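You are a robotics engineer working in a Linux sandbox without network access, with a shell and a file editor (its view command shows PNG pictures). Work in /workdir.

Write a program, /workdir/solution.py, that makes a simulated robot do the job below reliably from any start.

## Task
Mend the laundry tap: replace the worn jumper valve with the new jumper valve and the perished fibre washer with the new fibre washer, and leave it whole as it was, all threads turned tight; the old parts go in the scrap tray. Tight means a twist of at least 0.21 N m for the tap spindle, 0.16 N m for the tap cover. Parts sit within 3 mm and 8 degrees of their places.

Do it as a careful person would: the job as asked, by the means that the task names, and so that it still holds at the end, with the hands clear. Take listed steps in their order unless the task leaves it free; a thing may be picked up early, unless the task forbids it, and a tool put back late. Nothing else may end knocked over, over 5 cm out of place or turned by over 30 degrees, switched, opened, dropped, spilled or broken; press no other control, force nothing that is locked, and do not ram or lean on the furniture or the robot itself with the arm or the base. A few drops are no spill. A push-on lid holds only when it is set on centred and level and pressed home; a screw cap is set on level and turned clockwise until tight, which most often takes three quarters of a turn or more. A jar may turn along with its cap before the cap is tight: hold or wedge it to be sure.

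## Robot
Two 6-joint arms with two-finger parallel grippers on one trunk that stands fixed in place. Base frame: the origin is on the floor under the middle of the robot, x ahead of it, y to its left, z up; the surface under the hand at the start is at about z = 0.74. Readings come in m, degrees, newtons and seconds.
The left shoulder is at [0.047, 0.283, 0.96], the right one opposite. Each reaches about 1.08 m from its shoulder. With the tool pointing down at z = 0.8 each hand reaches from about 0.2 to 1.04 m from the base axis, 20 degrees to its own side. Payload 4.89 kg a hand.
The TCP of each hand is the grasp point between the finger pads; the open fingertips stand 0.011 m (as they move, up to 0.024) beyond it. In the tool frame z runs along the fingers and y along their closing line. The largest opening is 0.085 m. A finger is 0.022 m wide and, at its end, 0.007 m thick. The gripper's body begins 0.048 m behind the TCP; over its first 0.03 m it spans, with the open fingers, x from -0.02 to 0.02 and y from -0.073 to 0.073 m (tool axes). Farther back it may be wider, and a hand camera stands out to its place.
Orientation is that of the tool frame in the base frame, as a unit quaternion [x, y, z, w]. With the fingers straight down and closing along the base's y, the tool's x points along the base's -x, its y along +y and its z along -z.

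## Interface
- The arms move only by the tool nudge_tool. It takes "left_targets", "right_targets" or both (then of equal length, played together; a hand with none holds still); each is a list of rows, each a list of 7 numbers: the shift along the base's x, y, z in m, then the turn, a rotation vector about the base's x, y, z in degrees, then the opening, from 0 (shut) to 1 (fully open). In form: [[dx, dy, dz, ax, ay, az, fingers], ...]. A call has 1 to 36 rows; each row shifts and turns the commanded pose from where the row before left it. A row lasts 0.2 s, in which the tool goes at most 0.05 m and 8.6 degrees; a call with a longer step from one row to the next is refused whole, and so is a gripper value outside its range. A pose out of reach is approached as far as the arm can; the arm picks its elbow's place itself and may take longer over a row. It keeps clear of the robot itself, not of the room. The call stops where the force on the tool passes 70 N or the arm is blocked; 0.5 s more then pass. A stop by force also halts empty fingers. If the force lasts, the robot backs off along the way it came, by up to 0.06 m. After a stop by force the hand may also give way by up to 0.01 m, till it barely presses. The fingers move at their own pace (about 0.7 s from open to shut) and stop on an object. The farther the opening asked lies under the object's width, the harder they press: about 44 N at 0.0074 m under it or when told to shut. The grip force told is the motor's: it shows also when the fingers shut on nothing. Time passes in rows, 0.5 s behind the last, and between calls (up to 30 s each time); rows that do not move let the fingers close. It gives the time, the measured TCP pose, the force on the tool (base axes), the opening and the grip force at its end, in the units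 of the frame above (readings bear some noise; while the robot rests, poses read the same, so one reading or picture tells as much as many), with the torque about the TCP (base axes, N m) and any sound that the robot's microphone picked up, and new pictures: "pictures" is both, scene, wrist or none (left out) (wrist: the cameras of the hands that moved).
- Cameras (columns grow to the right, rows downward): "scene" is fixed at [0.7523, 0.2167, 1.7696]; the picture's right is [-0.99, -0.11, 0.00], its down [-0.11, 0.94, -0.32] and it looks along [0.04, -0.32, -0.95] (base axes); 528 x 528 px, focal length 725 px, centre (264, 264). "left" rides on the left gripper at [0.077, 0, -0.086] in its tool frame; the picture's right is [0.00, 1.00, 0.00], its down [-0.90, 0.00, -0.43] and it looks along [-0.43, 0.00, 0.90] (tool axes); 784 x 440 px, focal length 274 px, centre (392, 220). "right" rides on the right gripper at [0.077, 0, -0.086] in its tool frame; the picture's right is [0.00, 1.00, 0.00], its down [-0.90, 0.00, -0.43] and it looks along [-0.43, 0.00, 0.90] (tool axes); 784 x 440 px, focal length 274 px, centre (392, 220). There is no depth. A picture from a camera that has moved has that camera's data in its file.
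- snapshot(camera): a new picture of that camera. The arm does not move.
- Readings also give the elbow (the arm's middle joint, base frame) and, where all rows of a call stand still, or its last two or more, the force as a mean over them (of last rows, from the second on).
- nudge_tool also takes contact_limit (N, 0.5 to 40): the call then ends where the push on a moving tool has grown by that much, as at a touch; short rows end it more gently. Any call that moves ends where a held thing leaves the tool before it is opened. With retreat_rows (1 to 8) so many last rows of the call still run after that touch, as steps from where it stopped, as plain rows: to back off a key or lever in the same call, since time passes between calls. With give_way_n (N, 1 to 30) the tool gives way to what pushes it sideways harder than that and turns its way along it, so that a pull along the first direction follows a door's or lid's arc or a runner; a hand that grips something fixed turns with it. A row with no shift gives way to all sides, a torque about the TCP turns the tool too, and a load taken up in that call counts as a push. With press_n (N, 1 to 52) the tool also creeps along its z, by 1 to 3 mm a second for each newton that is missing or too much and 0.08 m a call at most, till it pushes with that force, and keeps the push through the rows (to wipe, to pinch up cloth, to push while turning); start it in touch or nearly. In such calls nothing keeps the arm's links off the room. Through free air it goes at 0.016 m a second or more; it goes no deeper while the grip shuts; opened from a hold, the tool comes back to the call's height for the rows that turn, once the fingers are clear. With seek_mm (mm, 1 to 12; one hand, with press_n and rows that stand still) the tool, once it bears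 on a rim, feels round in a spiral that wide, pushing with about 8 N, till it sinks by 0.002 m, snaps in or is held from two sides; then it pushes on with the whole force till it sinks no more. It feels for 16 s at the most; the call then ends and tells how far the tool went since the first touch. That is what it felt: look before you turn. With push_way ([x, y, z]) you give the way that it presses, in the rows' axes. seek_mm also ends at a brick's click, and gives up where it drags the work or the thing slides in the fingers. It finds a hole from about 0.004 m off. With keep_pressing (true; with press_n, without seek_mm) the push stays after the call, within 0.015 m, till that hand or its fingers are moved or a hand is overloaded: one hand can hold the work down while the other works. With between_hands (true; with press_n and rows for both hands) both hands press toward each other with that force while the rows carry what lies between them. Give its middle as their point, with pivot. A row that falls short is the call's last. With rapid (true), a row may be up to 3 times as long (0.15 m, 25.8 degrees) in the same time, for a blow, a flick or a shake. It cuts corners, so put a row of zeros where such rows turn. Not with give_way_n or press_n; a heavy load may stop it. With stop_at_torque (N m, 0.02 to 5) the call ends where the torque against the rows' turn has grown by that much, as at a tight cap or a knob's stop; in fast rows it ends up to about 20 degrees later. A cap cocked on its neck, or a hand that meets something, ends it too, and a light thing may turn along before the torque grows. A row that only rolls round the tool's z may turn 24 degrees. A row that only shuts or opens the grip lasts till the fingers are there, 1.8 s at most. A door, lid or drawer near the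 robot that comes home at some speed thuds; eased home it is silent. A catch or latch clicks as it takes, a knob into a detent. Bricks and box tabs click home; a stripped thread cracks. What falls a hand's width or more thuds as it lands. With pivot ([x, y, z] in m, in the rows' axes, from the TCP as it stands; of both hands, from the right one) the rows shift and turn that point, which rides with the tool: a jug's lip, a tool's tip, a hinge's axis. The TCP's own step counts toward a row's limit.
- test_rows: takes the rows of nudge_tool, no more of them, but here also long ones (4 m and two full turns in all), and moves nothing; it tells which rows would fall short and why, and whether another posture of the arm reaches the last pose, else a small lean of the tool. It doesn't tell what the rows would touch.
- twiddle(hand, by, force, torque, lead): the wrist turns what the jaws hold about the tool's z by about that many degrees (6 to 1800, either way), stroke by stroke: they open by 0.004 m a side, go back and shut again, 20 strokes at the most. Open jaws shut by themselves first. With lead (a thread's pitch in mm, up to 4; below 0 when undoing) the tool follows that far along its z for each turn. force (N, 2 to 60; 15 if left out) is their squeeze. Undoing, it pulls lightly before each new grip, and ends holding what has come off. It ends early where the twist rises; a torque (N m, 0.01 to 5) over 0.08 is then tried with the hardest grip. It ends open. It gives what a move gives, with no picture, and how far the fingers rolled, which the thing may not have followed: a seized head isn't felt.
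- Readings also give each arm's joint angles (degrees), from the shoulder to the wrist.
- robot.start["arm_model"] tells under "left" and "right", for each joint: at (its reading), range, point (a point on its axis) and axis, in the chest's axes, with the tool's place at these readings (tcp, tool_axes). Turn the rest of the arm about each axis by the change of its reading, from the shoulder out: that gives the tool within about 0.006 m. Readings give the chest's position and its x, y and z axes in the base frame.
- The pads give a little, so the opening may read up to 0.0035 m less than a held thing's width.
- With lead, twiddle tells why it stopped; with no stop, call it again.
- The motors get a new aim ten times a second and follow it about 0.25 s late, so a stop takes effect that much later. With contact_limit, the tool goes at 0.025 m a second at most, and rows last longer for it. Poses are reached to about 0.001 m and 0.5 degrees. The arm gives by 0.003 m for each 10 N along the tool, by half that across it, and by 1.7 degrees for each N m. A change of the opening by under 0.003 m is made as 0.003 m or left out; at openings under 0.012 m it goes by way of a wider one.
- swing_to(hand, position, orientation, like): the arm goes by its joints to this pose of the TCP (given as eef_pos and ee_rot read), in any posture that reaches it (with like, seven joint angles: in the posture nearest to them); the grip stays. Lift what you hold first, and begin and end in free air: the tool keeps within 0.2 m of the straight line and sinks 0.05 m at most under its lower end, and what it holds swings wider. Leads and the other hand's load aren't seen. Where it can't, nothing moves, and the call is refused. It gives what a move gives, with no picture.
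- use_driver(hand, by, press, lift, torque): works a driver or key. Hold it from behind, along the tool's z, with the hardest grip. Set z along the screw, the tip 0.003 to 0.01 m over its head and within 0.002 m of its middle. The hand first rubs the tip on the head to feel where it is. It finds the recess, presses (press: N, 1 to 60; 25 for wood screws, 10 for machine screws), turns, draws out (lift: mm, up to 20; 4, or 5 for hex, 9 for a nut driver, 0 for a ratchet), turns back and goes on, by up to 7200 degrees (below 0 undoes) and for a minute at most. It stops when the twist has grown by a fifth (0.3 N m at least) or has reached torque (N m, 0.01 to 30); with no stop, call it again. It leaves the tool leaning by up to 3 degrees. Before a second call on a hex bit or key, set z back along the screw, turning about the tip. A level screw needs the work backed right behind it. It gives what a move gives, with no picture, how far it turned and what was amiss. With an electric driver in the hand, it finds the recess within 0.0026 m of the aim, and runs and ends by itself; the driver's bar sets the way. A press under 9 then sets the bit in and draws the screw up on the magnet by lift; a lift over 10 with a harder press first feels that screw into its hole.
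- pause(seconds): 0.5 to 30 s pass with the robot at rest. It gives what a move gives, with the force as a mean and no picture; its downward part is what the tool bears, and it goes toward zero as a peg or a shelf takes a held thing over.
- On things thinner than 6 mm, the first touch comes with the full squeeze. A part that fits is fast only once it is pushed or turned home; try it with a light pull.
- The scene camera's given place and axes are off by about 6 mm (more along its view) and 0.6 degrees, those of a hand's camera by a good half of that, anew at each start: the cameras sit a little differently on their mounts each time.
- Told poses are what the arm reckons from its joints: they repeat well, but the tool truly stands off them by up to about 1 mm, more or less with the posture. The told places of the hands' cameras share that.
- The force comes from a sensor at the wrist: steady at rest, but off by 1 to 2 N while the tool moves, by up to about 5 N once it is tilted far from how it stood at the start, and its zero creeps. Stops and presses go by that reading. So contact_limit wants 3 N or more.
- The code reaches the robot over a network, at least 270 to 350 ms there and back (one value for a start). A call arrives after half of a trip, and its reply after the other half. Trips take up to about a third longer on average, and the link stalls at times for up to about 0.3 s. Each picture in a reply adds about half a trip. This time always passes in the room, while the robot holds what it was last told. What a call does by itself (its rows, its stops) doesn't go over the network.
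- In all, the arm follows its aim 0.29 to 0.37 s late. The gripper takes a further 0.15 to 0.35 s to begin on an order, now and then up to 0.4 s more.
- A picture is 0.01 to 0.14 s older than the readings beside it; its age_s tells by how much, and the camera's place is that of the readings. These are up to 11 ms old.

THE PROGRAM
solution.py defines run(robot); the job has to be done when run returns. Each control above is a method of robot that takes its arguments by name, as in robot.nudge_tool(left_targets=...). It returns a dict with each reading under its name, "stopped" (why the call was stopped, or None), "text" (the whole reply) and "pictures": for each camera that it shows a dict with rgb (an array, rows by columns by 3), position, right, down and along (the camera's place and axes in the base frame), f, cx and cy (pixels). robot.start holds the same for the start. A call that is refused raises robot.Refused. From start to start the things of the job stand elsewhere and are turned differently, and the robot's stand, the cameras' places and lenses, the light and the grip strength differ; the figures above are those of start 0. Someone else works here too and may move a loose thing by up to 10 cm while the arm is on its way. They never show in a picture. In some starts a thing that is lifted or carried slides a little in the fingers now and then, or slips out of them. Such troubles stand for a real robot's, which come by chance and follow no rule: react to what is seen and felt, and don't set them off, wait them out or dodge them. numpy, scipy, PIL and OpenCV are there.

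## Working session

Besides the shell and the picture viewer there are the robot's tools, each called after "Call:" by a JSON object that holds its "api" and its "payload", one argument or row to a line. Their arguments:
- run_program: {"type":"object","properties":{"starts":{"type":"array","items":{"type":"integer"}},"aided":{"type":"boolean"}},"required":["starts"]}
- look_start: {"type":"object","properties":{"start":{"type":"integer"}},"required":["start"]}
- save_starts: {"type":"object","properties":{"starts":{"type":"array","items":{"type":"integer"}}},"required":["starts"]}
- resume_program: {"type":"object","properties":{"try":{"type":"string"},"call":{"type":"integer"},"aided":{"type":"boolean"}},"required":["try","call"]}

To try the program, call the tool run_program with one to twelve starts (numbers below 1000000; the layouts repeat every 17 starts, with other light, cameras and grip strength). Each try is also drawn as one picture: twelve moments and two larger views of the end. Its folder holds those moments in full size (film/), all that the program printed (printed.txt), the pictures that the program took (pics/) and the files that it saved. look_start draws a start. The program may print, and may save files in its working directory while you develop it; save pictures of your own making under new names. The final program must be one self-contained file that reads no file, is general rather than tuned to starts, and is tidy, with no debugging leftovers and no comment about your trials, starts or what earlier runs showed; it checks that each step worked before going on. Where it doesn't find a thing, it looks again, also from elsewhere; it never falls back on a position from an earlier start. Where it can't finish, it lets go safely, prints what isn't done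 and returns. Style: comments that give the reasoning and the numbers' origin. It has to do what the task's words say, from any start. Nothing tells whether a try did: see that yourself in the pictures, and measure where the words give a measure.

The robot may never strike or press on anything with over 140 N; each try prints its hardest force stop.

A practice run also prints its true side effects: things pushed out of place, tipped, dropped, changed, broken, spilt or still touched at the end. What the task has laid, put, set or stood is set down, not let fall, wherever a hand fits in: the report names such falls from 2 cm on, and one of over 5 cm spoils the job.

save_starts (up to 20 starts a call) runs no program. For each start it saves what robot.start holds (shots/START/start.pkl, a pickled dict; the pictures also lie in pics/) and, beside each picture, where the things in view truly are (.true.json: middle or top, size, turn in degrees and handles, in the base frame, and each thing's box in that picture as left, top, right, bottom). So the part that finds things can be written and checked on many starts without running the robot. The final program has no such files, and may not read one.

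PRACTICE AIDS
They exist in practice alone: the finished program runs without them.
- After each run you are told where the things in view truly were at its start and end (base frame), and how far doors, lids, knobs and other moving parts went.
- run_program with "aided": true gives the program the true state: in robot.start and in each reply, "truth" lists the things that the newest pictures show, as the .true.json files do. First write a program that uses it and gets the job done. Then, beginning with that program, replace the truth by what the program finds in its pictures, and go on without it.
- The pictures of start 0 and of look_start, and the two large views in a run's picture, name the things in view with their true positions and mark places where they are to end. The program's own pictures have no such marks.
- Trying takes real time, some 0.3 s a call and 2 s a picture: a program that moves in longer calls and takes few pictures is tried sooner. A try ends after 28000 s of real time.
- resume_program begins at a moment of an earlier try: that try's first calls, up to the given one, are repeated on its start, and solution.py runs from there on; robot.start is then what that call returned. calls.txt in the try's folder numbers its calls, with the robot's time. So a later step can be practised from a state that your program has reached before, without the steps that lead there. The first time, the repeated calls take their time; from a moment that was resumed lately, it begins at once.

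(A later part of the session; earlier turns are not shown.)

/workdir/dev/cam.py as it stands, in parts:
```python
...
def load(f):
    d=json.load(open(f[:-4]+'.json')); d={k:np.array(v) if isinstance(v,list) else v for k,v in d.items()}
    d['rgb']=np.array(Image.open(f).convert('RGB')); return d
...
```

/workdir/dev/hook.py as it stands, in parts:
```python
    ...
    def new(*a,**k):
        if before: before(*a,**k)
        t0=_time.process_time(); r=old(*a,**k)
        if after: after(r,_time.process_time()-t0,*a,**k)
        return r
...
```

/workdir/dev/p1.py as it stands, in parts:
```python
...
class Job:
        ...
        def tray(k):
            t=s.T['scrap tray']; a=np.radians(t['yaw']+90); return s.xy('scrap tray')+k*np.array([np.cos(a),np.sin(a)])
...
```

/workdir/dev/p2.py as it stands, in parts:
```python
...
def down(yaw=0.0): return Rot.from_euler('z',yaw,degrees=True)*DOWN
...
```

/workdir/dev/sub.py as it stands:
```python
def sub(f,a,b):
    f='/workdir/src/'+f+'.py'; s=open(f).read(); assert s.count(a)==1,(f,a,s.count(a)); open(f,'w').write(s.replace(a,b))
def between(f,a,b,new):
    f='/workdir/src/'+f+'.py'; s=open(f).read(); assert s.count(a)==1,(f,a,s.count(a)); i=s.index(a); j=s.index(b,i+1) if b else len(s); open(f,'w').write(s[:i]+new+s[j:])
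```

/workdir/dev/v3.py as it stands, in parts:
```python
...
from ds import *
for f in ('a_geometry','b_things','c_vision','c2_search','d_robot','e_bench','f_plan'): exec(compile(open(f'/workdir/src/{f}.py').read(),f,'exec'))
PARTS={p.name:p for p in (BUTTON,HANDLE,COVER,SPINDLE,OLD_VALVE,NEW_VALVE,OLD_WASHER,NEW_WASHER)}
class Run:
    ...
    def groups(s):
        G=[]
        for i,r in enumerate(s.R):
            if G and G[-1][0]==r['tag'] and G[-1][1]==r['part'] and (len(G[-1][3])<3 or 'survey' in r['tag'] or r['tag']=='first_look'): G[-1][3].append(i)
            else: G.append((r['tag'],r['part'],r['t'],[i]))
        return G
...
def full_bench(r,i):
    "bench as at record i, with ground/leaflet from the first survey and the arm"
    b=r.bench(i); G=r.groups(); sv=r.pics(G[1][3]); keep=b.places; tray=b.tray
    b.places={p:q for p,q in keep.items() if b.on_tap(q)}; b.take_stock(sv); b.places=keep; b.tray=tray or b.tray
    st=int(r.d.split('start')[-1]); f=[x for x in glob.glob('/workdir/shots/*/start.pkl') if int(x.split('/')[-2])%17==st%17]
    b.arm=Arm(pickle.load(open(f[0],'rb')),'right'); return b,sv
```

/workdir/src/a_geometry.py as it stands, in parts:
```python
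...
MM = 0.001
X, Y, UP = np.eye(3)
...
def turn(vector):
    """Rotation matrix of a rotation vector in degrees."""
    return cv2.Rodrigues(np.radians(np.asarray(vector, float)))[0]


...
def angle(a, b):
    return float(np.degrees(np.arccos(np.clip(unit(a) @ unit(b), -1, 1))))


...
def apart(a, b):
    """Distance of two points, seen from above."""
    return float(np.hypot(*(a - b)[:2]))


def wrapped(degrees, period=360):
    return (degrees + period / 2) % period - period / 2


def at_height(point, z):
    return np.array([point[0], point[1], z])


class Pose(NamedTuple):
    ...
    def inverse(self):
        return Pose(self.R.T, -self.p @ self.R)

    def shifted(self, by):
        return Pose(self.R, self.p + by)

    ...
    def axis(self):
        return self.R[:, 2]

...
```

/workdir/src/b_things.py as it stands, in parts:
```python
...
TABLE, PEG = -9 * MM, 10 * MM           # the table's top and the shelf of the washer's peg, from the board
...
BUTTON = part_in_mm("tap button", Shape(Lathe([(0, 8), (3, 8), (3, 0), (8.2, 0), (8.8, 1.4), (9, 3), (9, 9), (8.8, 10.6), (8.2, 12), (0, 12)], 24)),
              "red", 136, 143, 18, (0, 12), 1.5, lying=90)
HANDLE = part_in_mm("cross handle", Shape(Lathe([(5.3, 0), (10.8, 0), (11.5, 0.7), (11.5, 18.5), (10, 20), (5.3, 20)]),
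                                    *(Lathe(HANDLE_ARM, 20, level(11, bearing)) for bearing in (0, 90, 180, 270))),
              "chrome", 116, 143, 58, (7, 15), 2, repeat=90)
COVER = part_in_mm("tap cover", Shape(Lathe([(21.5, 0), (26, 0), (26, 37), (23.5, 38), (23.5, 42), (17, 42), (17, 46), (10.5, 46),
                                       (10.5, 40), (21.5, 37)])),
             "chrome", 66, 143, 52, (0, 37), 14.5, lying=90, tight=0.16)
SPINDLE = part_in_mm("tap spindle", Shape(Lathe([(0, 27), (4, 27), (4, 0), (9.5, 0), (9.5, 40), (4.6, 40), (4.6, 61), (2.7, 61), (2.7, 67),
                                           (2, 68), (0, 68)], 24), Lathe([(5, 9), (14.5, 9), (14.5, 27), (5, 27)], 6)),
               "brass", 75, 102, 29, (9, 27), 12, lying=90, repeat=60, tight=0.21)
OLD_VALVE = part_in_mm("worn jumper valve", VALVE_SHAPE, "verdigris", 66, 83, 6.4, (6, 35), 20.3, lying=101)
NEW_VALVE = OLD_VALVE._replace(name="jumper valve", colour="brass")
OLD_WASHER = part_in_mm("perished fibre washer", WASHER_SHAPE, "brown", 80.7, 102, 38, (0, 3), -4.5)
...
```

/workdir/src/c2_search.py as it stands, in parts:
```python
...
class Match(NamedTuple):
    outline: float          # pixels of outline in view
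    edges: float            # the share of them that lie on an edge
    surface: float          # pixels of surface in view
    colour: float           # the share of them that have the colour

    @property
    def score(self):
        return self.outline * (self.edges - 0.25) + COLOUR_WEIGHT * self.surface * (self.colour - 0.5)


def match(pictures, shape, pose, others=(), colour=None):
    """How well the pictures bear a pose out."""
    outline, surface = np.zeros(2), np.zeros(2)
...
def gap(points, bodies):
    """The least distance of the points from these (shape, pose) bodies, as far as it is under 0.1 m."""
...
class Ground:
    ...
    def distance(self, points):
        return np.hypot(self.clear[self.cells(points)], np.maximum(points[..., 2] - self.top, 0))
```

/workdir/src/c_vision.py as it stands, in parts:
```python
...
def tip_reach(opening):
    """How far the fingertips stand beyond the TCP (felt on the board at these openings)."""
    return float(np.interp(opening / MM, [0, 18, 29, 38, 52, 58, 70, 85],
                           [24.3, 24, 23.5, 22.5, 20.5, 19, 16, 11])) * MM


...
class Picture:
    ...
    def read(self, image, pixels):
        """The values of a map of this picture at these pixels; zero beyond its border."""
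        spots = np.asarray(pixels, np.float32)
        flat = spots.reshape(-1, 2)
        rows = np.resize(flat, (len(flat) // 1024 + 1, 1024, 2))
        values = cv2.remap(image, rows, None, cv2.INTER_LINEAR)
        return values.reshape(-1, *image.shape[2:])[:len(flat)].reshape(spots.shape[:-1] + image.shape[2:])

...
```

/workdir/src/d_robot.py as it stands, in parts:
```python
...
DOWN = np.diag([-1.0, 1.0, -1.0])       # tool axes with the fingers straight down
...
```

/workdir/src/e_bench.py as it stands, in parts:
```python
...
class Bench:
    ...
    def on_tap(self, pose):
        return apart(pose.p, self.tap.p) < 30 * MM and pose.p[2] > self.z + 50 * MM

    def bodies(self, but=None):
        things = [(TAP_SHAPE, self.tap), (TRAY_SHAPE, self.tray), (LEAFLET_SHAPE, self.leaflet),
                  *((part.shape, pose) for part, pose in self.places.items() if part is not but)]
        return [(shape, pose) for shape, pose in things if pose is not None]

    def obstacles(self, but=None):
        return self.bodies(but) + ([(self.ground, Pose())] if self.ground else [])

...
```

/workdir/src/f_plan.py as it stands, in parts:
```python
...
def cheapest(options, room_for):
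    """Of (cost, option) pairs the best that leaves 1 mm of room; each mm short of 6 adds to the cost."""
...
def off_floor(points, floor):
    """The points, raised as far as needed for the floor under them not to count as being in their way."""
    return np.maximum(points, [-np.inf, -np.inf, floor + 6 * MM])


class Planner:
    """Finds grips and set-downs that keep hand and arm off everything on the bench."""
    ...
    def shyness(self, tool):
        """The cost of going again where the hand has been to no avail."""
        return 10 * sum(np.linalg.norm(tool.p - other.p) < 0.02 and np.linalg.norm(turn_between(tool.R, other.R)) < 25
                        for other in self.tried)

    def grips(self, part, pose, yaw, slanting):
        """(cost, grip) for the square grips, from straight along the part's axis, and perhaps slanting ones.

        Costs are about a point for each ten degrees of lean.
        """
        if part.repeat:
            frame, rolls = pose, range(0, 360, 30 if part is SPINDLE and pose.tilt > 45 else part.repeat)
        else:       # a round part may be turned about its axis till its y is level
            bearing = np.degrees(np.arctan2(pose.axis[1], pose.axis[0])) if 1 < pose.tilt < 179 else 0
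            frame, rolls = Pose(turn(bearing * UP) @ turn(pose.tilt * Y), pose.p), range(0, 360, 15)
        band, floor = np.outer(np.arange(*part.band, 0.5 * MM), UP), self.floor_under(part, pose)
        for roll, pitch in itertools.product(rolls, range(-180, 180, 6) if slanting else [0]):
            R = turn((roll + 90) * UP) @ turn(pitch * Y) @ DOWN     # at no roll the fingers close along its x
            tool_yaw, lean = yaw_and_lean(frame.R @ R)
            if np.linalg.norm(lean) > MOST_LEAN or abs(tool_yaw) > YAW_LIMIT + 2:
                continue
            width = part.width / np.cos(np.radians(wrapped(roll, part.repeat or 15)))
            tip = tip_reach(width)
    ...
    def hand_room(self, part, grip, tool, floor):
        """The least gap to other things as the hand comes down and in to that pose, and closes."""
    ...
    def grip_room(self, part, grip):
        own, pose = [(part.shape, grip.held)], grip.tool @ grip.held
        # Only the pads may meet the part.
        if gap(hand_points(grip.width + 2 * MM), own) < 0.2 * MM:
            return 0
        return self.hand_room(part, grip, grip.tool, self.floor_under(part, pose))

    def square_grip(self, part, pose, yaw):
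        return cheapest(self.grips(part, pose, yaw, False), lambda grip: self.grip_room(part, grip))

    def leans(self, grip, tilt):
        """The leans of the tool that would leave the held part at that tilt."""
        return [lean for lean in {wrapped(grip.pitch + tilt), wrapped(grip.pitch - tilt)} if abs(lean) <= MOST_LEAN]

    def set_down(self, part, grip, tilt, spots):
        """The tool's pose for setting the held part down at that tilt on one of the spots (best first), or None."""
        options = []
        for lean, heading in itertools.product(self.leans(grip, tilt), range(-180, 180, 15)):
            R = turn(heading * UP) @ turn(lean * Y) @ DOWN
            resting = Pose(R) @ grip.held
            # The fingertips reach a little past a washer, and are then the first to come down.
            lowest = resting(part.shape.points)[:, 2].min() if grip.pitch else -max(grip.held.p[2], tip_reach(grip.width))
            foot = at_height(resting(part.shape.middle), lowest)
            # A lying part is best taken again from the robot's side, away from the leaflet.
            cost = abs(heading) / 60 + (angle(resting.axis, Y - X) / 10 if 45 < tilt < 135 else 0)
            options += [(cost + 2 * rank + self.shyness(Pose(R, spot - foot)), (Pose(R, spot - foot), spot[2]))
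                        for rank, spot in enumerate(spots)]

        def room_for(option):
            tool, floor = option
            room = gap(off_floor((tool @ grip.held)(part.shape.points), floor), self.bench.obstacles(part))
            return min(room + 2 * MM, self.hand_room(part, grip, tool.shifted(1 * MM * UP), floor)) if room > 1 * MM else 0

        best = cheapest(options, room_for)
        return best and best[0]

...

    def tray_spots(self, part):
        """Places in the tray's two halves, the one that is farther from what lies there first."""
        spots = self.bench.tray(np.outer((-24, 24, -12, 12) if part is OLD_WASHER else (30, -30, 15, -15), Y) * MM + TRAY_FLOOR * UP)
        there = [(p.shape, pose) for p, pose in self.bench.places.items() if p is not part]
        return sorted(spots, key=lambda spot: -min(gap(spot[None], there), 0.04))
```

```bash
cd /workdir; ls runs/030*; ls runs | tail -20; ls shots | tr '\n' ' '; grep -n "jumper valve\|plan grip" runs/030_start26/log.txt | tail -40 | cut -c1-200
```

```text
runs/030_start17:
calls.txt
film
film.png
log.txt
pics
printed.txt
rec.pkl
solution.py

runs/030_start20:
calls.txt
film
film.png
log.txt
pics
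printed.txt
rec.pkl
solution.py

runs/030_start21:
calls.txt
film
film.png
log.txt
pics
printed.txt
rec.pkl
solution.py

runs/030_start22:
calls.txt
film
film.png
log.txt
pics
printed.txt
rec.pkl
solution.py

runs/030_start23:
calls.txt
film
film.png
log.txt
pics
printed.txt
rec.pkl
solution.py

runs/030_start24:
calls.txt
film
film.png
log.txt
pics
printed.txt
rec.pkl
solution.py

runs/030_start26:
calls.txt
film
film.png
log.txt
pics
printed.txt
rec.pkl
solution.py

runs/030_start32:
calls.txt
film
film.png
log.txt
pics
printed.txt
rec.pkl
solution.py
026_start107
027_start0
027_start15
027_start9
028_start0
028_start15
028_start3
028_start9
029_start0
029_start15
029_start3
029_start9
030_start17
030_start20
030_start21
030_start22
030_start23
030_start24
030_start26
030_start32
0 1 10 1009 1015 11 12 123456 13 14 15 16 17 18 19 2 26 3 32 4 43 49 5 5000 5001 5002 6 60 66 7 8 9 85: 378.7    seen? True worn jumper valve [460.82 0.51 1646.97 0.79] at [0.0 -0.1 65.8] tilt 1 yaw -0 ERR [0.1 -0.6 0.4] true tilt 0
86: 378.7 found worn jumper valve at [0.1 0.1 66.0] tilt 0 yaw 0 ERR [0.1 -0.6 0.6] true tilt 0 cpu 0.5
88: 389.0 plan grip [0.1 0.1 110.5] yaw -0 lean [0 0] pitch 0 open 22 place [-262.3 -49.8 48.5] yaw 0 lean [0 0] cpu 0.3
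94: 425.4    seen? True worn jumper valve [616.68 0.65 1649.41 0.87] at [-262.8 -49.8 3.2] tilt 0 yaw 9 ERR [0.3 -0.4 -0.2] true tilt 0
95: 425.4 found worn jumper valve at [-262.7 -49.7 4.0] tilt 0 yaw 0 ERR [0.3 -0.4 0.6] true tilt 0 cpu 0.2
102: 454.2 plan grip [0.1 0.5 98.7] yaw -0 lean [0 0] pitch 0 open 54 place [-262.1 -91.8 26.5] yaw -45 lean [0 0] cpu 0.4
111: 499.8 ===== fit jumper valve
112: 509.3    seen? True jumper valve [510.86 0.61 1539.17 0.61] at [-132.7 -183.1 -0.1] tilt 101 yaw 77 ERR [-0.3 -0.5 0.0] true tilt 101
113: 509.3    seen? True jumper valve [510.86 0.61 1539.17 0.61] at [-132.7 -183.1 -0.1] tilt 101 yaw 77 ERR [-0.3 -0.5 0.0] true tilt 101
114: 509.3 found jumper valve at [-132.7 -183.1 -0.1] tilt 101 yaw 77 ERR [-0.3 -0.5 0.0] true tilt 101 cpu 1.2
115: 509.3 plan grip [-132.2 -205.2 17.0] yaw -89 lean [5 0] pitch -96 open 22 place [1.0 -111.0 27.0] yaw 135 lean [-4 -4] cpu 0.8
121: 542.1    seen? True jumper valve [518.02 0.50 1622.82 0.57] at [15.4 -126.7 9.5] tilt 102 yaw -69 ERR [0.1 -0.8 0.3] true tilt 101
122: 542.1    seen? True jumper valve [511.20 0.52 1618.14 0.57] at [15.3 -126.6 9.3] tilt 102 yaw -35 ERR [0.0 -0.7 0.1] true tilt 101
123: 542.1 found jumper valve at [15.3 -126.6 9.3] tilt 102 yaw -35 ERR [0.0 -0.7 0.1] true tilt 101 cpu 1.5
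124: 542.1 plan grip [-0.3 -110.7 26.1] yaw -46 lean [-4 -4] pitch 96 open 22 place [1.0 -111.0 27.0] yaw -45 lean [-4 -4] cpu 0.9
130: 576.4    seen? True jumper valve [535.63 0.53 1620.18 0.56] at [17.1 -126.5 9.0] tilt 102 yaw -46 ERR [0.4 -1.0 -0.3] true tilt 101
131: 576.4    seen? True jumper valve [535.63 0.53 1620.18 0.56] at [17.1 -126.5 9.0] tilt 102 yaw -46 ERR [0.4 -1.0 -0.3] true tilt 101
132: 576.4 found jumper valve at [17.1 -126.5 9.0] tilt 102 yaw -46 ERR [0.4 -1.0 -0.3] true tilt 101 cpu 1.7
133: 576.4 plan grip [0.9 -111.0 25.6] yaw -44 lean [-4 -5] pitch 96 open 22 place [1.0 -111.0 27.0] yaw -45 lean [-4 -4] cpu 0.9
139: 614.6    seen? True jumper valve [516.28 0.53 1626.06 0.57] at [16.4 -127.1 9.2] tilt 101 yaw -49 ERR [-0.2 -0.4 0.3] true tilt 101
140: 614.6    seen? True jumper valve [540.00 0.54 1626.82 0.57] at [16.4 -127.0 9.5] tilt 102 yaw -61 ERR [-0.1 -0.3 0.3] true tilt 101
141: 614.6 found jumper valve at [16.4 -127.0 9.5] tilt 102 yaw -61 ERR [-0.1 -0.3 0.3] true tilt 101 cpu 1.5
142: 614.6 plan grip [0.5 -111.3 26.2] yaw -45 lean [-4 -4] pitch 96 open 22 place [1.0 -111.0 27.0] yaw -45 lean [-4 -4] cpu 0.8
148: 647.9    seen? True jumper valve [517.18 0.51 1618.63 0.55] at [16.0 -126.7 9.1] tilt 102 yaw -67 ERR [-0.5 -1.0 0.0] true tilt 101
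149: 647.9    seen? True jumper valve [517.18 0.51 1618.63 0.55] at [16.0 -126.7 9.1] tilt 102 yaw -67 ERR [-0.5 -1.0 0.0] true tilt 101
150: 647.9 found jumper valve at [16.0 -126.7 9.1] tilt 102 yaw -67 ERR [-0.5 -1.0 0.0] true tilt 101 cpu 1.6
151: 647.9 plan grip [0.2 -111.1 26.0] yaw -45 lean [-4 -4] pitch 96 open 22 place [1.0 -111.0 27.0] yaw -45 lean [-4 -4] cpu 0.8
157: 686.5    seen? True jumper valve [516.84 0.53 1617.96 0.59] at [16.5 -127.6 9.0] tilt 102 yaw -76 ERR [0.2 -0.8 -0.1] true tilt 101
158: 686.5    seen? True jumper valve [534.24 0.55 1619.01 0.59] at [16.5 -127.6 9.3] tilt 103 yaw -47 ERR [0.1 -0.9 -0.1] true tilt 101
159: 686.5 found jumper valve at [16.5 -127.6 9.3] tilt 103 yaw -47 ERR [0.1 -0.9 -0.1] true tilt 101 cpu 1.7
160: 686.5 plan grip [0.6 -111.6 25.8] yaw -45 lean [-5 -5] pitch 96 open 22 place [1.0 -111.0 27.0] yaw -45 lean [-4 -4] cpu 0.9
166: 718.2    seen? True jumper valve [533.27 0.57 1618.37 0.58] at [16.6 -127.2 9.4] tilt 102 yaw -43 ERR [0.2 -0.3 0.2] true tilt 101
167: 718.2    seen? True jumper valve [539.26 0.58 1620.62 0.58] at [16.6 -127.2 9.5] tilt 103 yaw -57 ERR [0.2 -0.3 0.2] true tilt 101
168: 718.2 found jumper valve at [16.6 -127.2 9.5] tilt 103 yaw -57 ERR [0.2 -0.3 0.2] true tilt 101 cpu 1.6
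169: 718.2 plan grip [0.8 -111.2 26.1] yaw -45 lean [-5 -5] pitch 96 open 22 place [1.0 -111.0 27.0] yaw -45 lean [-4 -4] cpu 0.9
175: 756.6    seen? True jumper valve [516.74 0.53 1617.72 0.54] at [17.1 -126.1 9.0] tilt 102 yaw -72 ERR [-0.5 -0.5 -0.1] true tilt 101
176: 756.6    seen? True jumper valve [534.34 0.56 1617.94 0.53] at [17.0 -126.1 9.3] tilt 102 yaw -44 ERR [-0.5 -0.6 0.0] true tilt 101
177: 756.6 found jumper valve at [17.0 -126.1 9.3] tilt 102 yaw -44 ERR [-0.5 -0.6 0.0] true tilt 101 cpu 1.7
178: 756.6 plan grip [1.0 -110.5 25.9] yaw -44 lean [-4 -5] pitch 96 open 22 place [1.0 -111.0 27.0] yaw -45 lean [-4 -4] cpu 0.9
184:Stopped, as the jumper valve couldn't be brought to its place. Not done: fit the jumper valve; fit the fibre washer; fit the tap spindle; fit the tap cover; fit the cross handle; fit the tap butto
```

Call:
{"api": "look_start", "payload": {
  "start": 26
}}

```text
time_s: 0.0
left_eef_pos: [0.552, 0.0912, 1.1285]
left_ee_rot: [0.0, 1.0, 0.0, -0.001]
left_force: [0.0, -0.3, 0.0]
left_wrist_torque: [0.04, 0.0, 0.0]
left_opening: 0.0853
left_grasp_force: 0.0
left_joint angles: [20.6, 11.5, 0.0, 79.3, 90.7, 89.9, 20.6]
left_elbow: [0.1371, 0.3839, 1.376]
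right_eef_pos: [0.5689, -0.5482, 1.0982]
right_ee_rot: [0.0, 1.0, -0.001, 0.001]
right_force: [0.0, -0.1, -0.1]
right_wrist_torque: [0.01, 0.0, 0.0]
right_opening: 0.0853
right_grasp_force: 0.0
right_joint angles: [-28.9, 2.4, 0.0, 94.1, 96.6, 90.1, -28.9]
right_elbow: [0.0789, -0.422, 1.3851]
chest position: [-0.0, -0.0002, 0.9599]
chest axes: [[1.0, 0.0, 0.0], [0.0, 1.0, 0.0], [0.0, 0.0, 1.0]]
pictures: runs/031_start26/pics/000_scene.png, runs/031_start26/pics/000_right.png, runs/031_start26/pics/000_left.png
```

View /workdir/runs/031_start26/pics/000_scene.png

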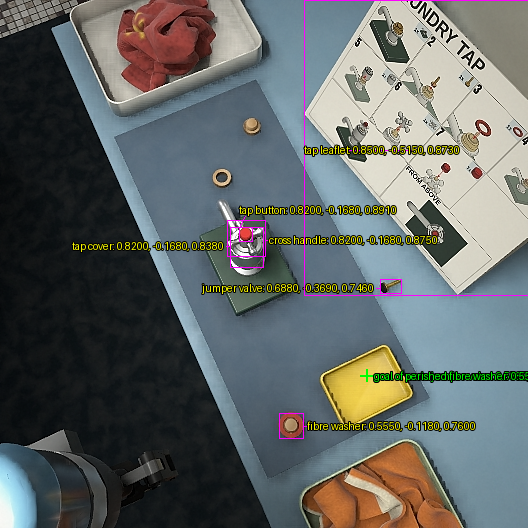

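View /workdir/runs/030_start26/film.png

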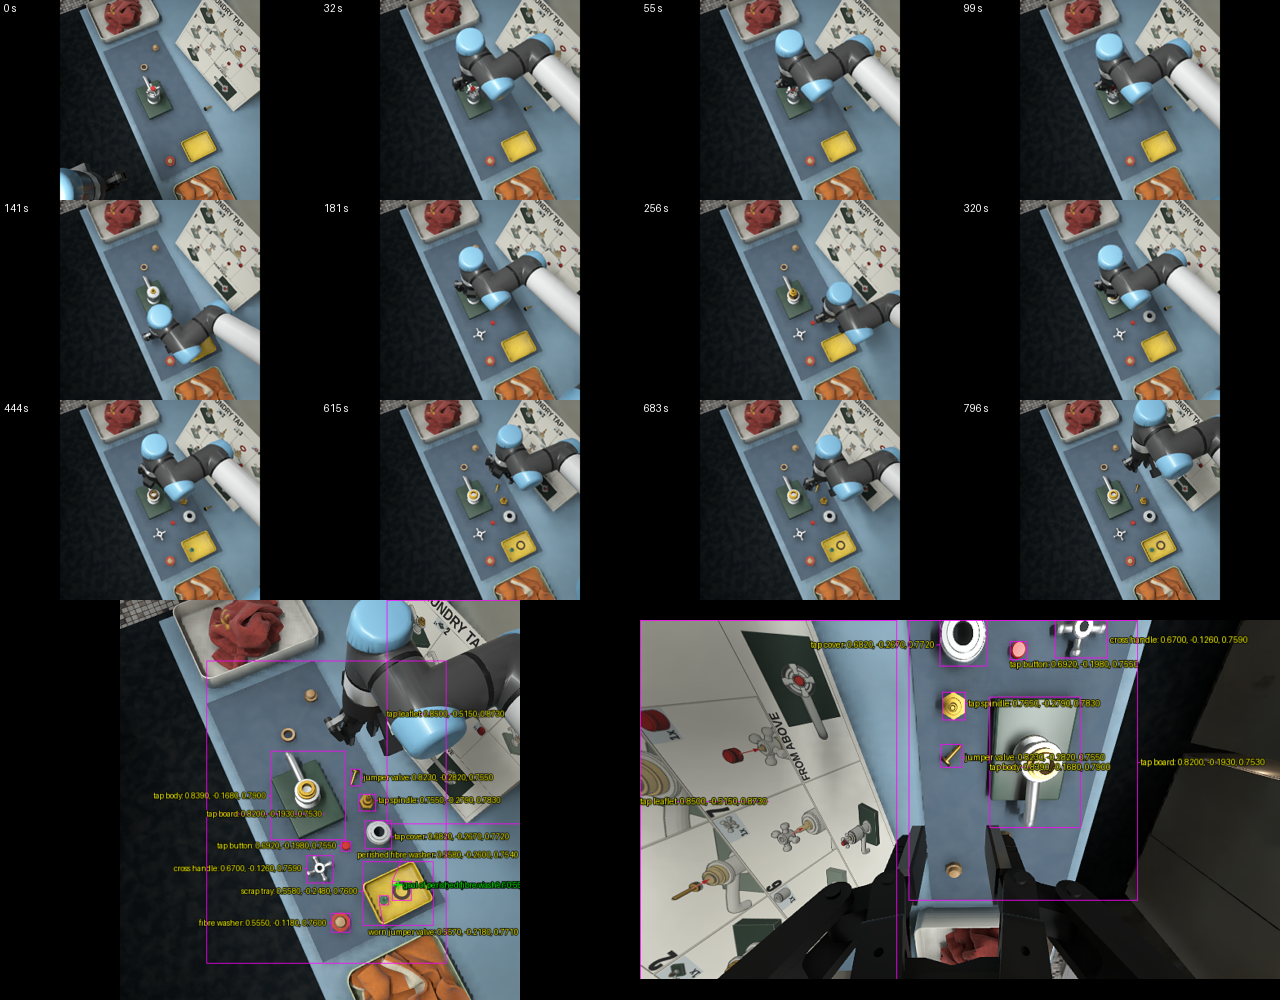

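```bash
cd /workdir; python - <<'E'
import json,glob,numpy as np
for s in range(17):
    t=json.load(open(glob.glob(f'shots/{s}/pics/*scene.true.json')[0]))
    t=t if isinstance(t,list) else t.get('things',t)
    d={x['name']:x for x in t}
    c=np.array(d['tap button']['centre'] if 'centre' in d['tap button'] else d['tap button']['middle'])
    f=lambda n:(np.round((np.array(d[n].get('centre',d[n].get('middle')))-c)[:2]*1000).astype(int).tolist(),d[n].get('turn'),d[n].get('tilt')) if n in d else None
    print(s,round(c[1],3),'valve',f('jumper valve'),'tray',f('scrap tray'),'leaf',f('tap leaflet'),'tap',f('tap body'))
E
```

```text
0 -0.068 valve ([-121, -128], None, 0) tray ([-227, -132], None, 0) leaf None tap None
1 -0.118 valve ([-215, 82], None, 0) tray ([-257, -96], None, 0) leaf None tap None
2 -0.168 valve ([-60, -97], None, 0) tray None leaf ([-72, -359], None, 0) tap None
3 -0.118 valve ([-170, -32], None, 0) tray ([-262, -80], None, 0) leaf ([-92, -311], None, 0) tap None
4 -0.168 valve ([22, -93], None, 0) tray ([-121, -138], None, 0) leaf ([-126, -381], None, 0) tap None
5 -0.118 valve ([-154, -13], None, 0) tray ([-175, -128], None, 0) leaf ([5, -325], None, 0) tap ([19, 0], None, 0)
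6 -0.168 valve ([25, -92], None, 0) tray ([-217, -100], None, 0) leaf ([-11, -344], None, 0) tap None
7 -0.218 valve ([-253, -81], None, 0) tray ([-166, -22], None, 0) leaf ([-41, -379], None, 0) tap None
8 -0.118 valve ([-46, -125], None, 0) tray ([-207, -113], None, 0) leaf ([-65, -377], None, 0) tap None
9 -0.168 valve ([-132, -201], None, 101) tray ([-262, -80], None, 0) leaf ([30, -347], None, 0) tap None
10 -0.168 valve ([-135, -96], None, 0) tray ([-262, -80], None, 0) leaf ([-117, -358], None, 0) tap None
11 -0.118 valve ([-254, 107], None, 0) tray None leaf ([-106, -311], None, 0) tap None
12 -0.118 valve ([-62, -80], None, 0) tray ([-248, -65], None, 0) leaf ([-101, -337], None, 0) tap None
13 -0.118 valve ([-156, -151], None, 0) tray ([-162, 11], None, 0) leaf ([-124, -349], None, 0) tap None
14 -0.118 valve ([-199, 6], None, 0) tray ([-178, -134], None, 0) leaf ([-64, -355], None, 0) tap ([19, 0], None, 0)
15 -0.168 valve ([-339, 6], None, 54) tray ([-228, -132], None, 0) leaf ([-35, -347], None, 0) tap None
16 -0.118 valve ([-174, -13], None, 0) tray ([-256, -124], None, 0) leaf ([93, -282], None, 0) tap None
```

```bash
cd /workdir; cat > /tmp/ed.py <<'E'
exec(open('/workdir/dev/sub.py').read())
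between('f_plan','    def set_down(self, part, grip, tilt, spots):','    def tray_spots','''    def set_down(self, part, grip, tilt, spots, bearing=None):
        """The tool's pose for setting the held part down at that tilt on one of the spots (best first), or None.

        A bearing says which way the top of a lying part is to point.
        """
        options = []
        for lean in self.leans(grip, tilt):
            leant = Pose(turn(lean * Y) @ DOWN) @ grip.held
            # The fingertips reach a little past a washer, and are then the first to come down.
            lowest = leant(part.shape.points)[:, 2].min() if grip.pitch else -max(grip.held.p[2], tip_reach(grip.width))
            for heading in range(-180, 180, 15) if bearing is None else [wrapped(bearing - leant.bearing)]:
                R, foot = turn(heading * UP) @ turn(lean * Y) @ DOWN, turn(heading * UP) @ at_height(leant(part.shape.middle), lowest)
                options += [(abs(heading) / 60 + rank + self.shyness(Pose(R, spot - foot)), (Pose(R, spot - foot), spot[2]))
                            for rank, spot in enumerate(spots)]

        def room_for(option):
            tool, floor = option
            room = gap(off_floor((tool @ grip.held)(part.shape.points), floor), self.bench.obstacles(part))
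            return min(room + 2 * MM, self.hand_room(part, grip, tool.shifted(1 * MM * UP), floor)) if room > 1 * MM else 0

        best = cheapest(options, room_for)
        return best and best[0]

    def transfer(self, part, pose, yaw, tilts, spots, bearing=None):
        """A grip and a set-down that leave the part at the first of these tilts that can be reached, or None."""
        square = self.square_grip(part, pose, yaw) if pose.tilt < 1 and tilts[0] == 0 else None
        place = square and self.set_down(part, square, 0, spots)
        if place:
            return square, place
        grips = list(self.grips(part, pose, yaw, True))
        for tilt in tilts:
            def room_for(grip):
                room = self.grip_room(part, grip)
                return room if room > 1 * MM and self.set_down(part, grip, tilt, spots, bearing) else 0

            grip = cheapest([(cost + min(map(abs, self.leans(grip, tilt))) / 10, grip)
                             for cost, grip in grips if self.leans(grip, tilt)], room_for)
            if grip:
                return grip, self.set_down(part, grip, tilt, spots, bearing)
        return None

    def stand_up(self, part, pose, yaw):
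        """A transfer that stands the part on the board, or else lays it where a second one can do that.

        From a tilt of 12 degrees each part tips onto its foot by itself.
        """
        spots = self.board_spots(part, pose.tilt < 1)
        plan = self.transfer(part, pose, yaw, (0, 12), spots)
        # The hand comes from the part's top, so that best points over the table's edge or to the robot.
        for bearing, spot in itertools.product((120, 90, 150, 180, 60, -150), spots) if part.lying and not plan else ():
            R = turn(bearing * UP) @ turn(part.lying * Y)
            laid = Pose(R, spot - at_height(R @ part.shape.middle, (part.shape.points @ R[2]).min()))
            if apart(laid.p, pose.p) > 0.02 and self.transfer(part, laid, yaw, (0, 12), spots):
                plan = self.transfer(part, pose, yaw, [part.lying], [spot], bearing)
                if plan:
                    break
        return plan

    def board_spots(self, part, upright):
        """Roomy places on the bare board, well apart; the best one first."""
        bench, ground = self.bench, self.bench.ground
        room = np.min([ground.room + 15 * MM] + [shape.distance(pose.inverse()(ground.points + 3 * MM * UP))
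                                                 for shape, pose in bench.bodies(part)], axis=0)
        # Parked parts keep near the tap and off the table's edge; a slanting hand wants just that side free.
        size, best = (part.width / 2 + 30 * MM, [-0.1, -0.1, 0]) if upright else (0.07, [-0.16, 0.06, 0])
        worth = np.minimum(room, size) - 0.05 * np.linalg.norm(ground.points - bench.tap.p - best, axis=-1)
        worth[(np.minimum(room, ground.room) < part.width / 2 + 3 * MM) | (ground.points[..., 0] > bench.tap.p[0] + 0.02)] = -1
        spots = []
        while len(spots) < 8 and worth.max() > -1:
            spots.append(at_height(ground.points.reshape(-1, 3)[worth.argmax()], bench.z))
            worth[np.linalg.norm(ground.points - spots[-1], axis=-1) < 0.04] = -1
        return spots

''')
sub('a_geometry','''    @property
    def yaw(self):''','''    @property
    def bearing(self):
        """Which way the axis leans."""
        return float(np.degrees(np.arctan2(self.axis[1], self.axis[0])))

    @property
    def yaw(self):''')
sub('f_plan','''            bearing = np.degrees(np.arctan2(pose.axis[1], pose.axis[0])) if 1 < pose.tilt < 179 else 0
''','''            bearing = pose.bearing if 1 < pose.tilt < 179 else 0
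''')
E
cp -r src /tmp/src_bak_1410; python /tmp/ed.py
cat > dev/t_plan.py <<'E'
exec(open('/workdir/dev/v3.py').read())
def sim(b,part,pose):
    pl=Planner(b); log=[]
    for k in range(5):
        b.places[part]=pose
        if pose.tilt<1 and pl.square_grip(part,pose,0): return k,log
        t=time.time(); plan=pl.stand_up(part,pose,0)
        if not plan: log.append('NOWAY %.0fs'%(time.time()-t)); return -1,log
        g,place=plan; new=place@g.held
        log.append('lean %.0f pitch %d -> %s lean %.0f tilt %.0f b %.0f (%.0fs)'%(angle(g.tool.axis,-UP),g.pitch,np.round((new.p-b.tap.p)[:2]/MM),angle(place.axis,-UP),new.tilt,new.bearing,time.time()-t))
        pose=new if new.tilt>20 else Pose(turn(new.yaw*UP),at_height(new.p,b.z))
    return -2,log
def lying(b,part,xy,bearing,tilt,roll=0):
    R=turn(bearing*UP)@turn(tilt*Y)@turn(roll*UP); pts=part.shape.points@R.T
    p=b.tap.p+np.append(xy,0)-at_height(R@part.shape.middle,0); fl=b.z+(TABLE if xy[1]<-0.17 else 0)
    return Pose(R,at_height(p,fl-pts[:,2].min()))
def parked(name):
    r=Run(name); G=r.groups(); i=G[2][3][-1]; b,sv=full_bench(r,i)
    pl=Planner(b); out=[]
    for part in (NEW_VALVE,BUTTON,HANDLE,COVER,SPINDLE):
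        for k in range(3):
            pose=b.places[part]
            if part is NEW_VALVE and pose.tilt<20: b.places[part]=pose=Pose(p=at_height(pose.p,b.z))
            if pose.tilt<1 and not b.on_tap(pose): break
            g,place=pl.stand_up(part,pose,-150 if part.tight else 0); new=place@g.held
            b.places[part]=new if new.tilt>20 else Pose(turn(new.yaw*UP),at_height(new.p,b.z))
        out.append('%s %s'%(part.name.split()[-1],np.round((b.places[part].p-b.tap.p)[:2]/MM)))
    for part,d in ((OLD_VALVE,0.03),(OLD_WASHER,-0.024)): b.places[part]=Pose(p=b.tray(np.array([0,d,0.004])))
    return b,out
E
cat > /tmp/t1.py <<'E'
exec(open('/workdir/dev/t_plan.py').read())
rng=np.random.default_rng(int(sys.argv[1]))
for name in sys.argv[2:]:
    t=time.time(); b,out=parked(name); print(name,'tray',np.round((b.tray.p-b.tap.p)[:2]/MM),*out,'%.0fs'%(time.time()-t),flush=True)
    keep=dict(b.places)
    for part in (NEW_VALVE,SPINDLE,COVER,BUTTON):
        while True:
            xy=rng.uniform([-0.25,-0.2],[0.08,0.1]); pose=lying(b,part,xy,rng.uniform(-180,180),part.lying,rng.uniform(0,60)*0)
            if gap(pose(part.shape.points),b.obstacles(part))>2*MM: break
        n,log=sim(b,part,pose); print('   ',part.name,np.round(xy/MM),'b %.0f'%pose.bearing,n,log,flush=True); b.places=dict(keep)
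E
(timeout 550 python /tmp/t1.py 1 030_start26 030_start17 030_start20 030_start21 > /tmp/o1 2>&1 &) ; timeout 550 python /tmp/t1.py 2 030_start22 030_start23 030_start24 030_start32 > /tmp/o2 2>&1; sleep 5; cat /tmp/o1 /tmp/o2
```

```text
030_start26 tray [-262.  -80.] valve [-161.   50.] button [-101.  -99.] handle [ -35. -117.] cover [-137.  -45.] spindle [-143. -132.] 13s
    jumper valve [-81.  85.] b -128 1 ['lean 29 pitch 72 -> [-193.   72.] lean 60 tilt 12 b -180 (4s)']
    tap spindle [ -69. -192.] b 91 1 ['lean 36 pitch 54 -> [-161. -123.] lean 54 tilt 0 b 157 (1s)']
    tap cover [-197.   91.] b 6 1 ['lean 44 pitch -48 -> [-164.  -66.] lean 48 tilt 0 b -87 (16s)']
    tap button [-201.   46.] b 66 1 ['lean 24 pitch 66 -> [-208.   77.] lean 54 tilt 12 b 150 (20s)']
030_start17 tray [-229. -132.] valve [-123. -129.] button [-89. -93.] handle [-137.  -45.] cover [  10. -111.] spindle [-209.  -42.] 4s
    jumper valve [-187.   41.] b -111 1 ['lean 29 pitch 72 -> [-194.   72.] lean 60 tilt 12 b 135 (3s)']
    tap spindle [-160. -198.] b 52 2 ['lean 24 pitch -114 -> [-144.   28.] lean 24 tilt 90 b 120 (11s)', 'lean 36 pitch -54 -> [-125.   75.] lean 54 tilt 0 b 116 (7s)']
    tap cover [  26. -115.] b -103 2 ['lean 0 pitch 90 -> [-149.   37.] lean 0 tilt 90 b 120 (13s)', 'lean 42 pitch -48 -> [-161.   57.] lean 48 tilt 0 b -56 (3s)']
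    tap button [16. 89.] b -126 1 ['lean 18 pitch 72 -> [-280.  -17.] lean 60 tilt 12 b -135 (11s)']
030_start20 tray [-262.  -80.] valve [-170.  -32.] button [-101.  -99.] handle [ -35. -117.] cover [-161. -123.] spindle [-119.  -48.] 4s
    jumper valve [ 45. -73.] b 32 2 ['lean 19 pitch -120 -> [-152.   39.] lean 19 tilt 101 b 120 (7s)', 'lean 35 pitch -66 -> [-173.    5.] lean 54 tilt 12 b -30 (4s)']
    tap spindle [  24. -181.] b 117 1 ['lean 30 pitch 60 -> [-197.   75.] lean 60 tilt 0 b 90 (1s)']
    tap cover [ 17. -97.] b 16 1 ['lean 24 pitch -66 -> [-175.  -80.] lean 54 tilt 12 b -60 (34s)']
    tap button [  79. -127.] b -88 2 ['lean 0 pitch -90 -> [-158.   49.] lean 0 tilt 90 b 120 (12s)', 'lean 24 pitch 66 -> [-196.   33.] lean 54 tilt 12 b -165 (8s)']
030_start21 tray [-121. -136.] valve [ 23. -93.] button [-116.  -51.] handle [-182.  -33.] cover [-131.   27.] spindle [-230.  -93.] 4s
030_start22 tray [-176. -127.] valve [-155.  -13.] button [-80. -96.] handle [ -14. -114.] cover [-218.  -33.] spindle [-119.   27.] 4s
    jumper valve [-159.   -3.] b 22 2 ['lean 1 pitch -102 -> [-176.   48.] lean 1 tilt 101 b 120 (5s)', 'lean 35 pitch -66 -> [-285.  -79.] lean 54 tilt 12 b 75 (4s)']
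    tap spindle [-145.   77.] b -10 1 ['lean 42 pitch -48 -> [-284.  -75.] lean 48 tilt 0 b 64 (1s)']
    tap cover [  68. -132.] b 68 1 ['lean 39 pitch -54 -> [-251.  -36.] lean 54 tilt 0 b 66 (4s)']
    tap button [-145. -185.] b -40 2 ['lean 16 pitch -84 -> [-182.   58.] lean 6 tilt 90 b 120 (10s)', 'lean 24 pitch 66 -> [-284.  -76.] lean 54 tilt 12 b 75 (8s)']
030_start23 tray [-217. -100.] valve [ 26. -93.] button [-101.  -99.] handle [-137.  -30.] cover [ -38. -117.] spindle [-119.   42.] 4s
    jumper valve [ -77. -198.] b -127 2 ['lean 13 pitch 114 -> [-182.   51.] lean 13 tilt 101 b 120 (6s)', 'lean 35 pitch -66 -> [-284.  -19.] lean 54 tilt 12 b 90 (4s)']
    tap spindle [50. 89.] b -159 1 ['lean 30 pitch 60 -> [-212.   81.] lean 60 tilt 0 b 117 (5s)']
    tap cover [  12. -184.] b 172 1 ['lean 33 pitch 60 -> [-284.  -15.] lean 60 tilt 0 b 0 (3s)']
    tap button [ 12. -78.] b 171 2 ['lean 19 pitch 102 -> [-188.   61.] lean 12 tilt 90 b 120 (10s)', 'lean 24 pitch 66 -> [-283.  -14.] lean 54 tilt 12 b -135 (8s)']
030_start24 tray [-166.  -22.] valve [-253.  -81.] button [-89. -99.] handle [ -23. -117.] cover [-209. -129.] spindle [-131. -132.] 4s
    jumper valve [  69. -187.] b 138 1 ['lean 41 pitch 60 -> [-272.  -27.] lean 60 tilt 0 b 75 (1s)']
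    tap spindle [-215. -199.] b 146 1 ['lean 18 pitch 72 -> [-286. -136.] lean 60 tilt 12 b 75 (5s)']
    tap cover [-182. -123.] b -12 1 ['lean 55 pitch -36 -> [-278.  -21.] lean 36 tilt 0 b -87 (22s)']
    tap button [-211.   90.] b 160 2 ['lean 0 pitch 90 -> [-275.  -26.] lean 0 tilt 90 b 120 (14s)', 'lean 24 pitch 66 -> [-277.  -21.] lean 54 tilt 12 b 180 (8s)']
030_start32 tray [-228. -132.] valve [-161.   54.] button [-101.  -99.] handle [ -35. -117.] cover [-134.  -33.] spindle [-206.  -42.] 13s
    jumper valve [  44. -128.] b -125 2 ['lean 1 pitch 102 -> [-167.   39.] lean 1 tilt 101 b 120 (6s)', 'lean 35 pitch -66 -> [-272.  -21.] lean 54 tilt 12 b -135 (4s)']
    tap spindle [  71. -120.] b -87 1 ['lean 18 pitch 72 -> [-266.  -34.] lean 60 tilt 12 b 90 (3s)']
    tap cover [-153.   -5.] b 163 1 ['lean 33 pitch 60 -> [-137.  -12.] lean 60 tilt 0 b -135 (14s)']
    tap button [-228.   49.] b 167 1 ['lean 24 pitch 66 -> [-274.  -23.] lean 54 tilt 12 b -120 (11s)']
```

```bash
cd /workdir; pkill -f t1.py; cat /tmp/o1 | tail -3; cat > /tmp/t2.py <<'E'
exec(open('/workdir/dev/t_plan.py').read())
rng=np.random.default_rng(1)
b,out=parked('030_start21'); print(out)
pl=Planner(b); part=NEW_VALVE
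spots=pl.board_spots(part,False); print([np.round((s-b.tap.p)[:2]/MM).tolist() for s in spots])
for bearing in (120,90,150,180,60,-150):
  for spot in spots:
    R = turn(bearing * UP) @ turn(part.lying * Y)
    laid = Pose(R, spot - at_height(R @ part.shape.middle, (part.shape.points @ R[2]).min()))
    t=time.time(); r=pl.transfer(part, laid, 0, (0, 12), spots); print(bearing,np.round((spot-b.tap.p)[:2]/MM),bool(r),'%.1f'%(time.time()-t),flush=True)
E
timeout 300 python /tmp/t2.py
```

```text
    tap cover [ 17. -97.] b 16 1 ['lean 24 pitch -66 -> [-175.  -80.] lean 54 tilt 12 b -60 (34s)']
    tap button [  79. -127.] b -88 2 ['lean 0 pitch -90 -> [-158.   49.] lean 0 tilt 90 b 120 (12s)', 'lean 24 pitch 66 -> [-196.   33.] lean 54 tilt 12 b -165 (8s)']
030_start21 tray [-121. -136.] valve [ 23. -93.] button [-116.  -51.] handle [-182.  -33.] cover [-131.   27.] spindle [-230.  -93.] 4s
['valve [ 23. -93.]', 'button [-116.  -51.]', 'handle [-182.  -33.]', 'cover [-131.   27.]', 'spindle [-230.  -93.]']
[[-197.0, 72.0], [-272.0, -24.0], [-206.0, 33.0], [-284.0, -63.0], [-158.0, 87.0], [-116.0, 90.0], [-239.0, -0.0], [-287.0, -123.0]]
120 [-197.   72.] True 3.9
120 [-272.  -24.] True 3.8
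120 [-206.   33.] True 3.8
120 [-284.  -63.] True 3.9
120 [-158.   87.] False 0.9
120 [-116.   90.] False 0.9
120 [-239.   -0.] True 3.4
120 [-287. -123.] True 3.8
90 [-197.   72.] True 3.7
90 [-272.  -24.] True 1.2
90 [-206.   33.] True 3.6
90 [-284.  -63.] True 1.1
90 [-158.   87.] True 3.7
90 [-116.   90.] False 2.6
90 [-239.   -0.] True 3.0
90 [-287. -123.] True 1.1
150 [-197.   72.] True 4.1
150 [-272.  -24.] True 3.5
150 [-206.   33.] True 3.3
150 [-284.  -63.] True 3.5
150 [-158.   87.] False 0.8
150 [-116.   90.] False 0.8
150 [-239.   -0.] True 2.6
150 [-287. -123.] True 3.7
180 [-197.   72.] True 0.6
180 [-272.  -24.] False 0.5
180 [-206.   33.] True 0.6
180 [-284.  -63.] False 0.5
180 [-158.   87.] True 0.9
180 [-116.   90.] True 1.6
180 [-239.   -0.] False 0.5
180 [-287. -123.] False 0.5
60 [-197.   72.] True 3.8
60 [-272.  -24.] True 1.2
60 [-206.   33.] True 4.3
60 [-284.  -63.] True 1.2
60 [-158.   87.] False 0.9
60 [-116.   90.] False 0.9
60 [-239.   -0.] True 3.5
60 [-287. -123.] False 0.9
-150 [-197.   72.] True 2.8
-150 [-272.  -24.] True 3.7
-150 [-206.   33.] True 2.8
-150 [-284.  -63.] True 3.7
-150 [-158.   87.] True 1.1
-150 [-116.   90.] False 0.8
-150 [-239.   -0.] True 2.6
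-150 [-287. -123.] True 1.1
```

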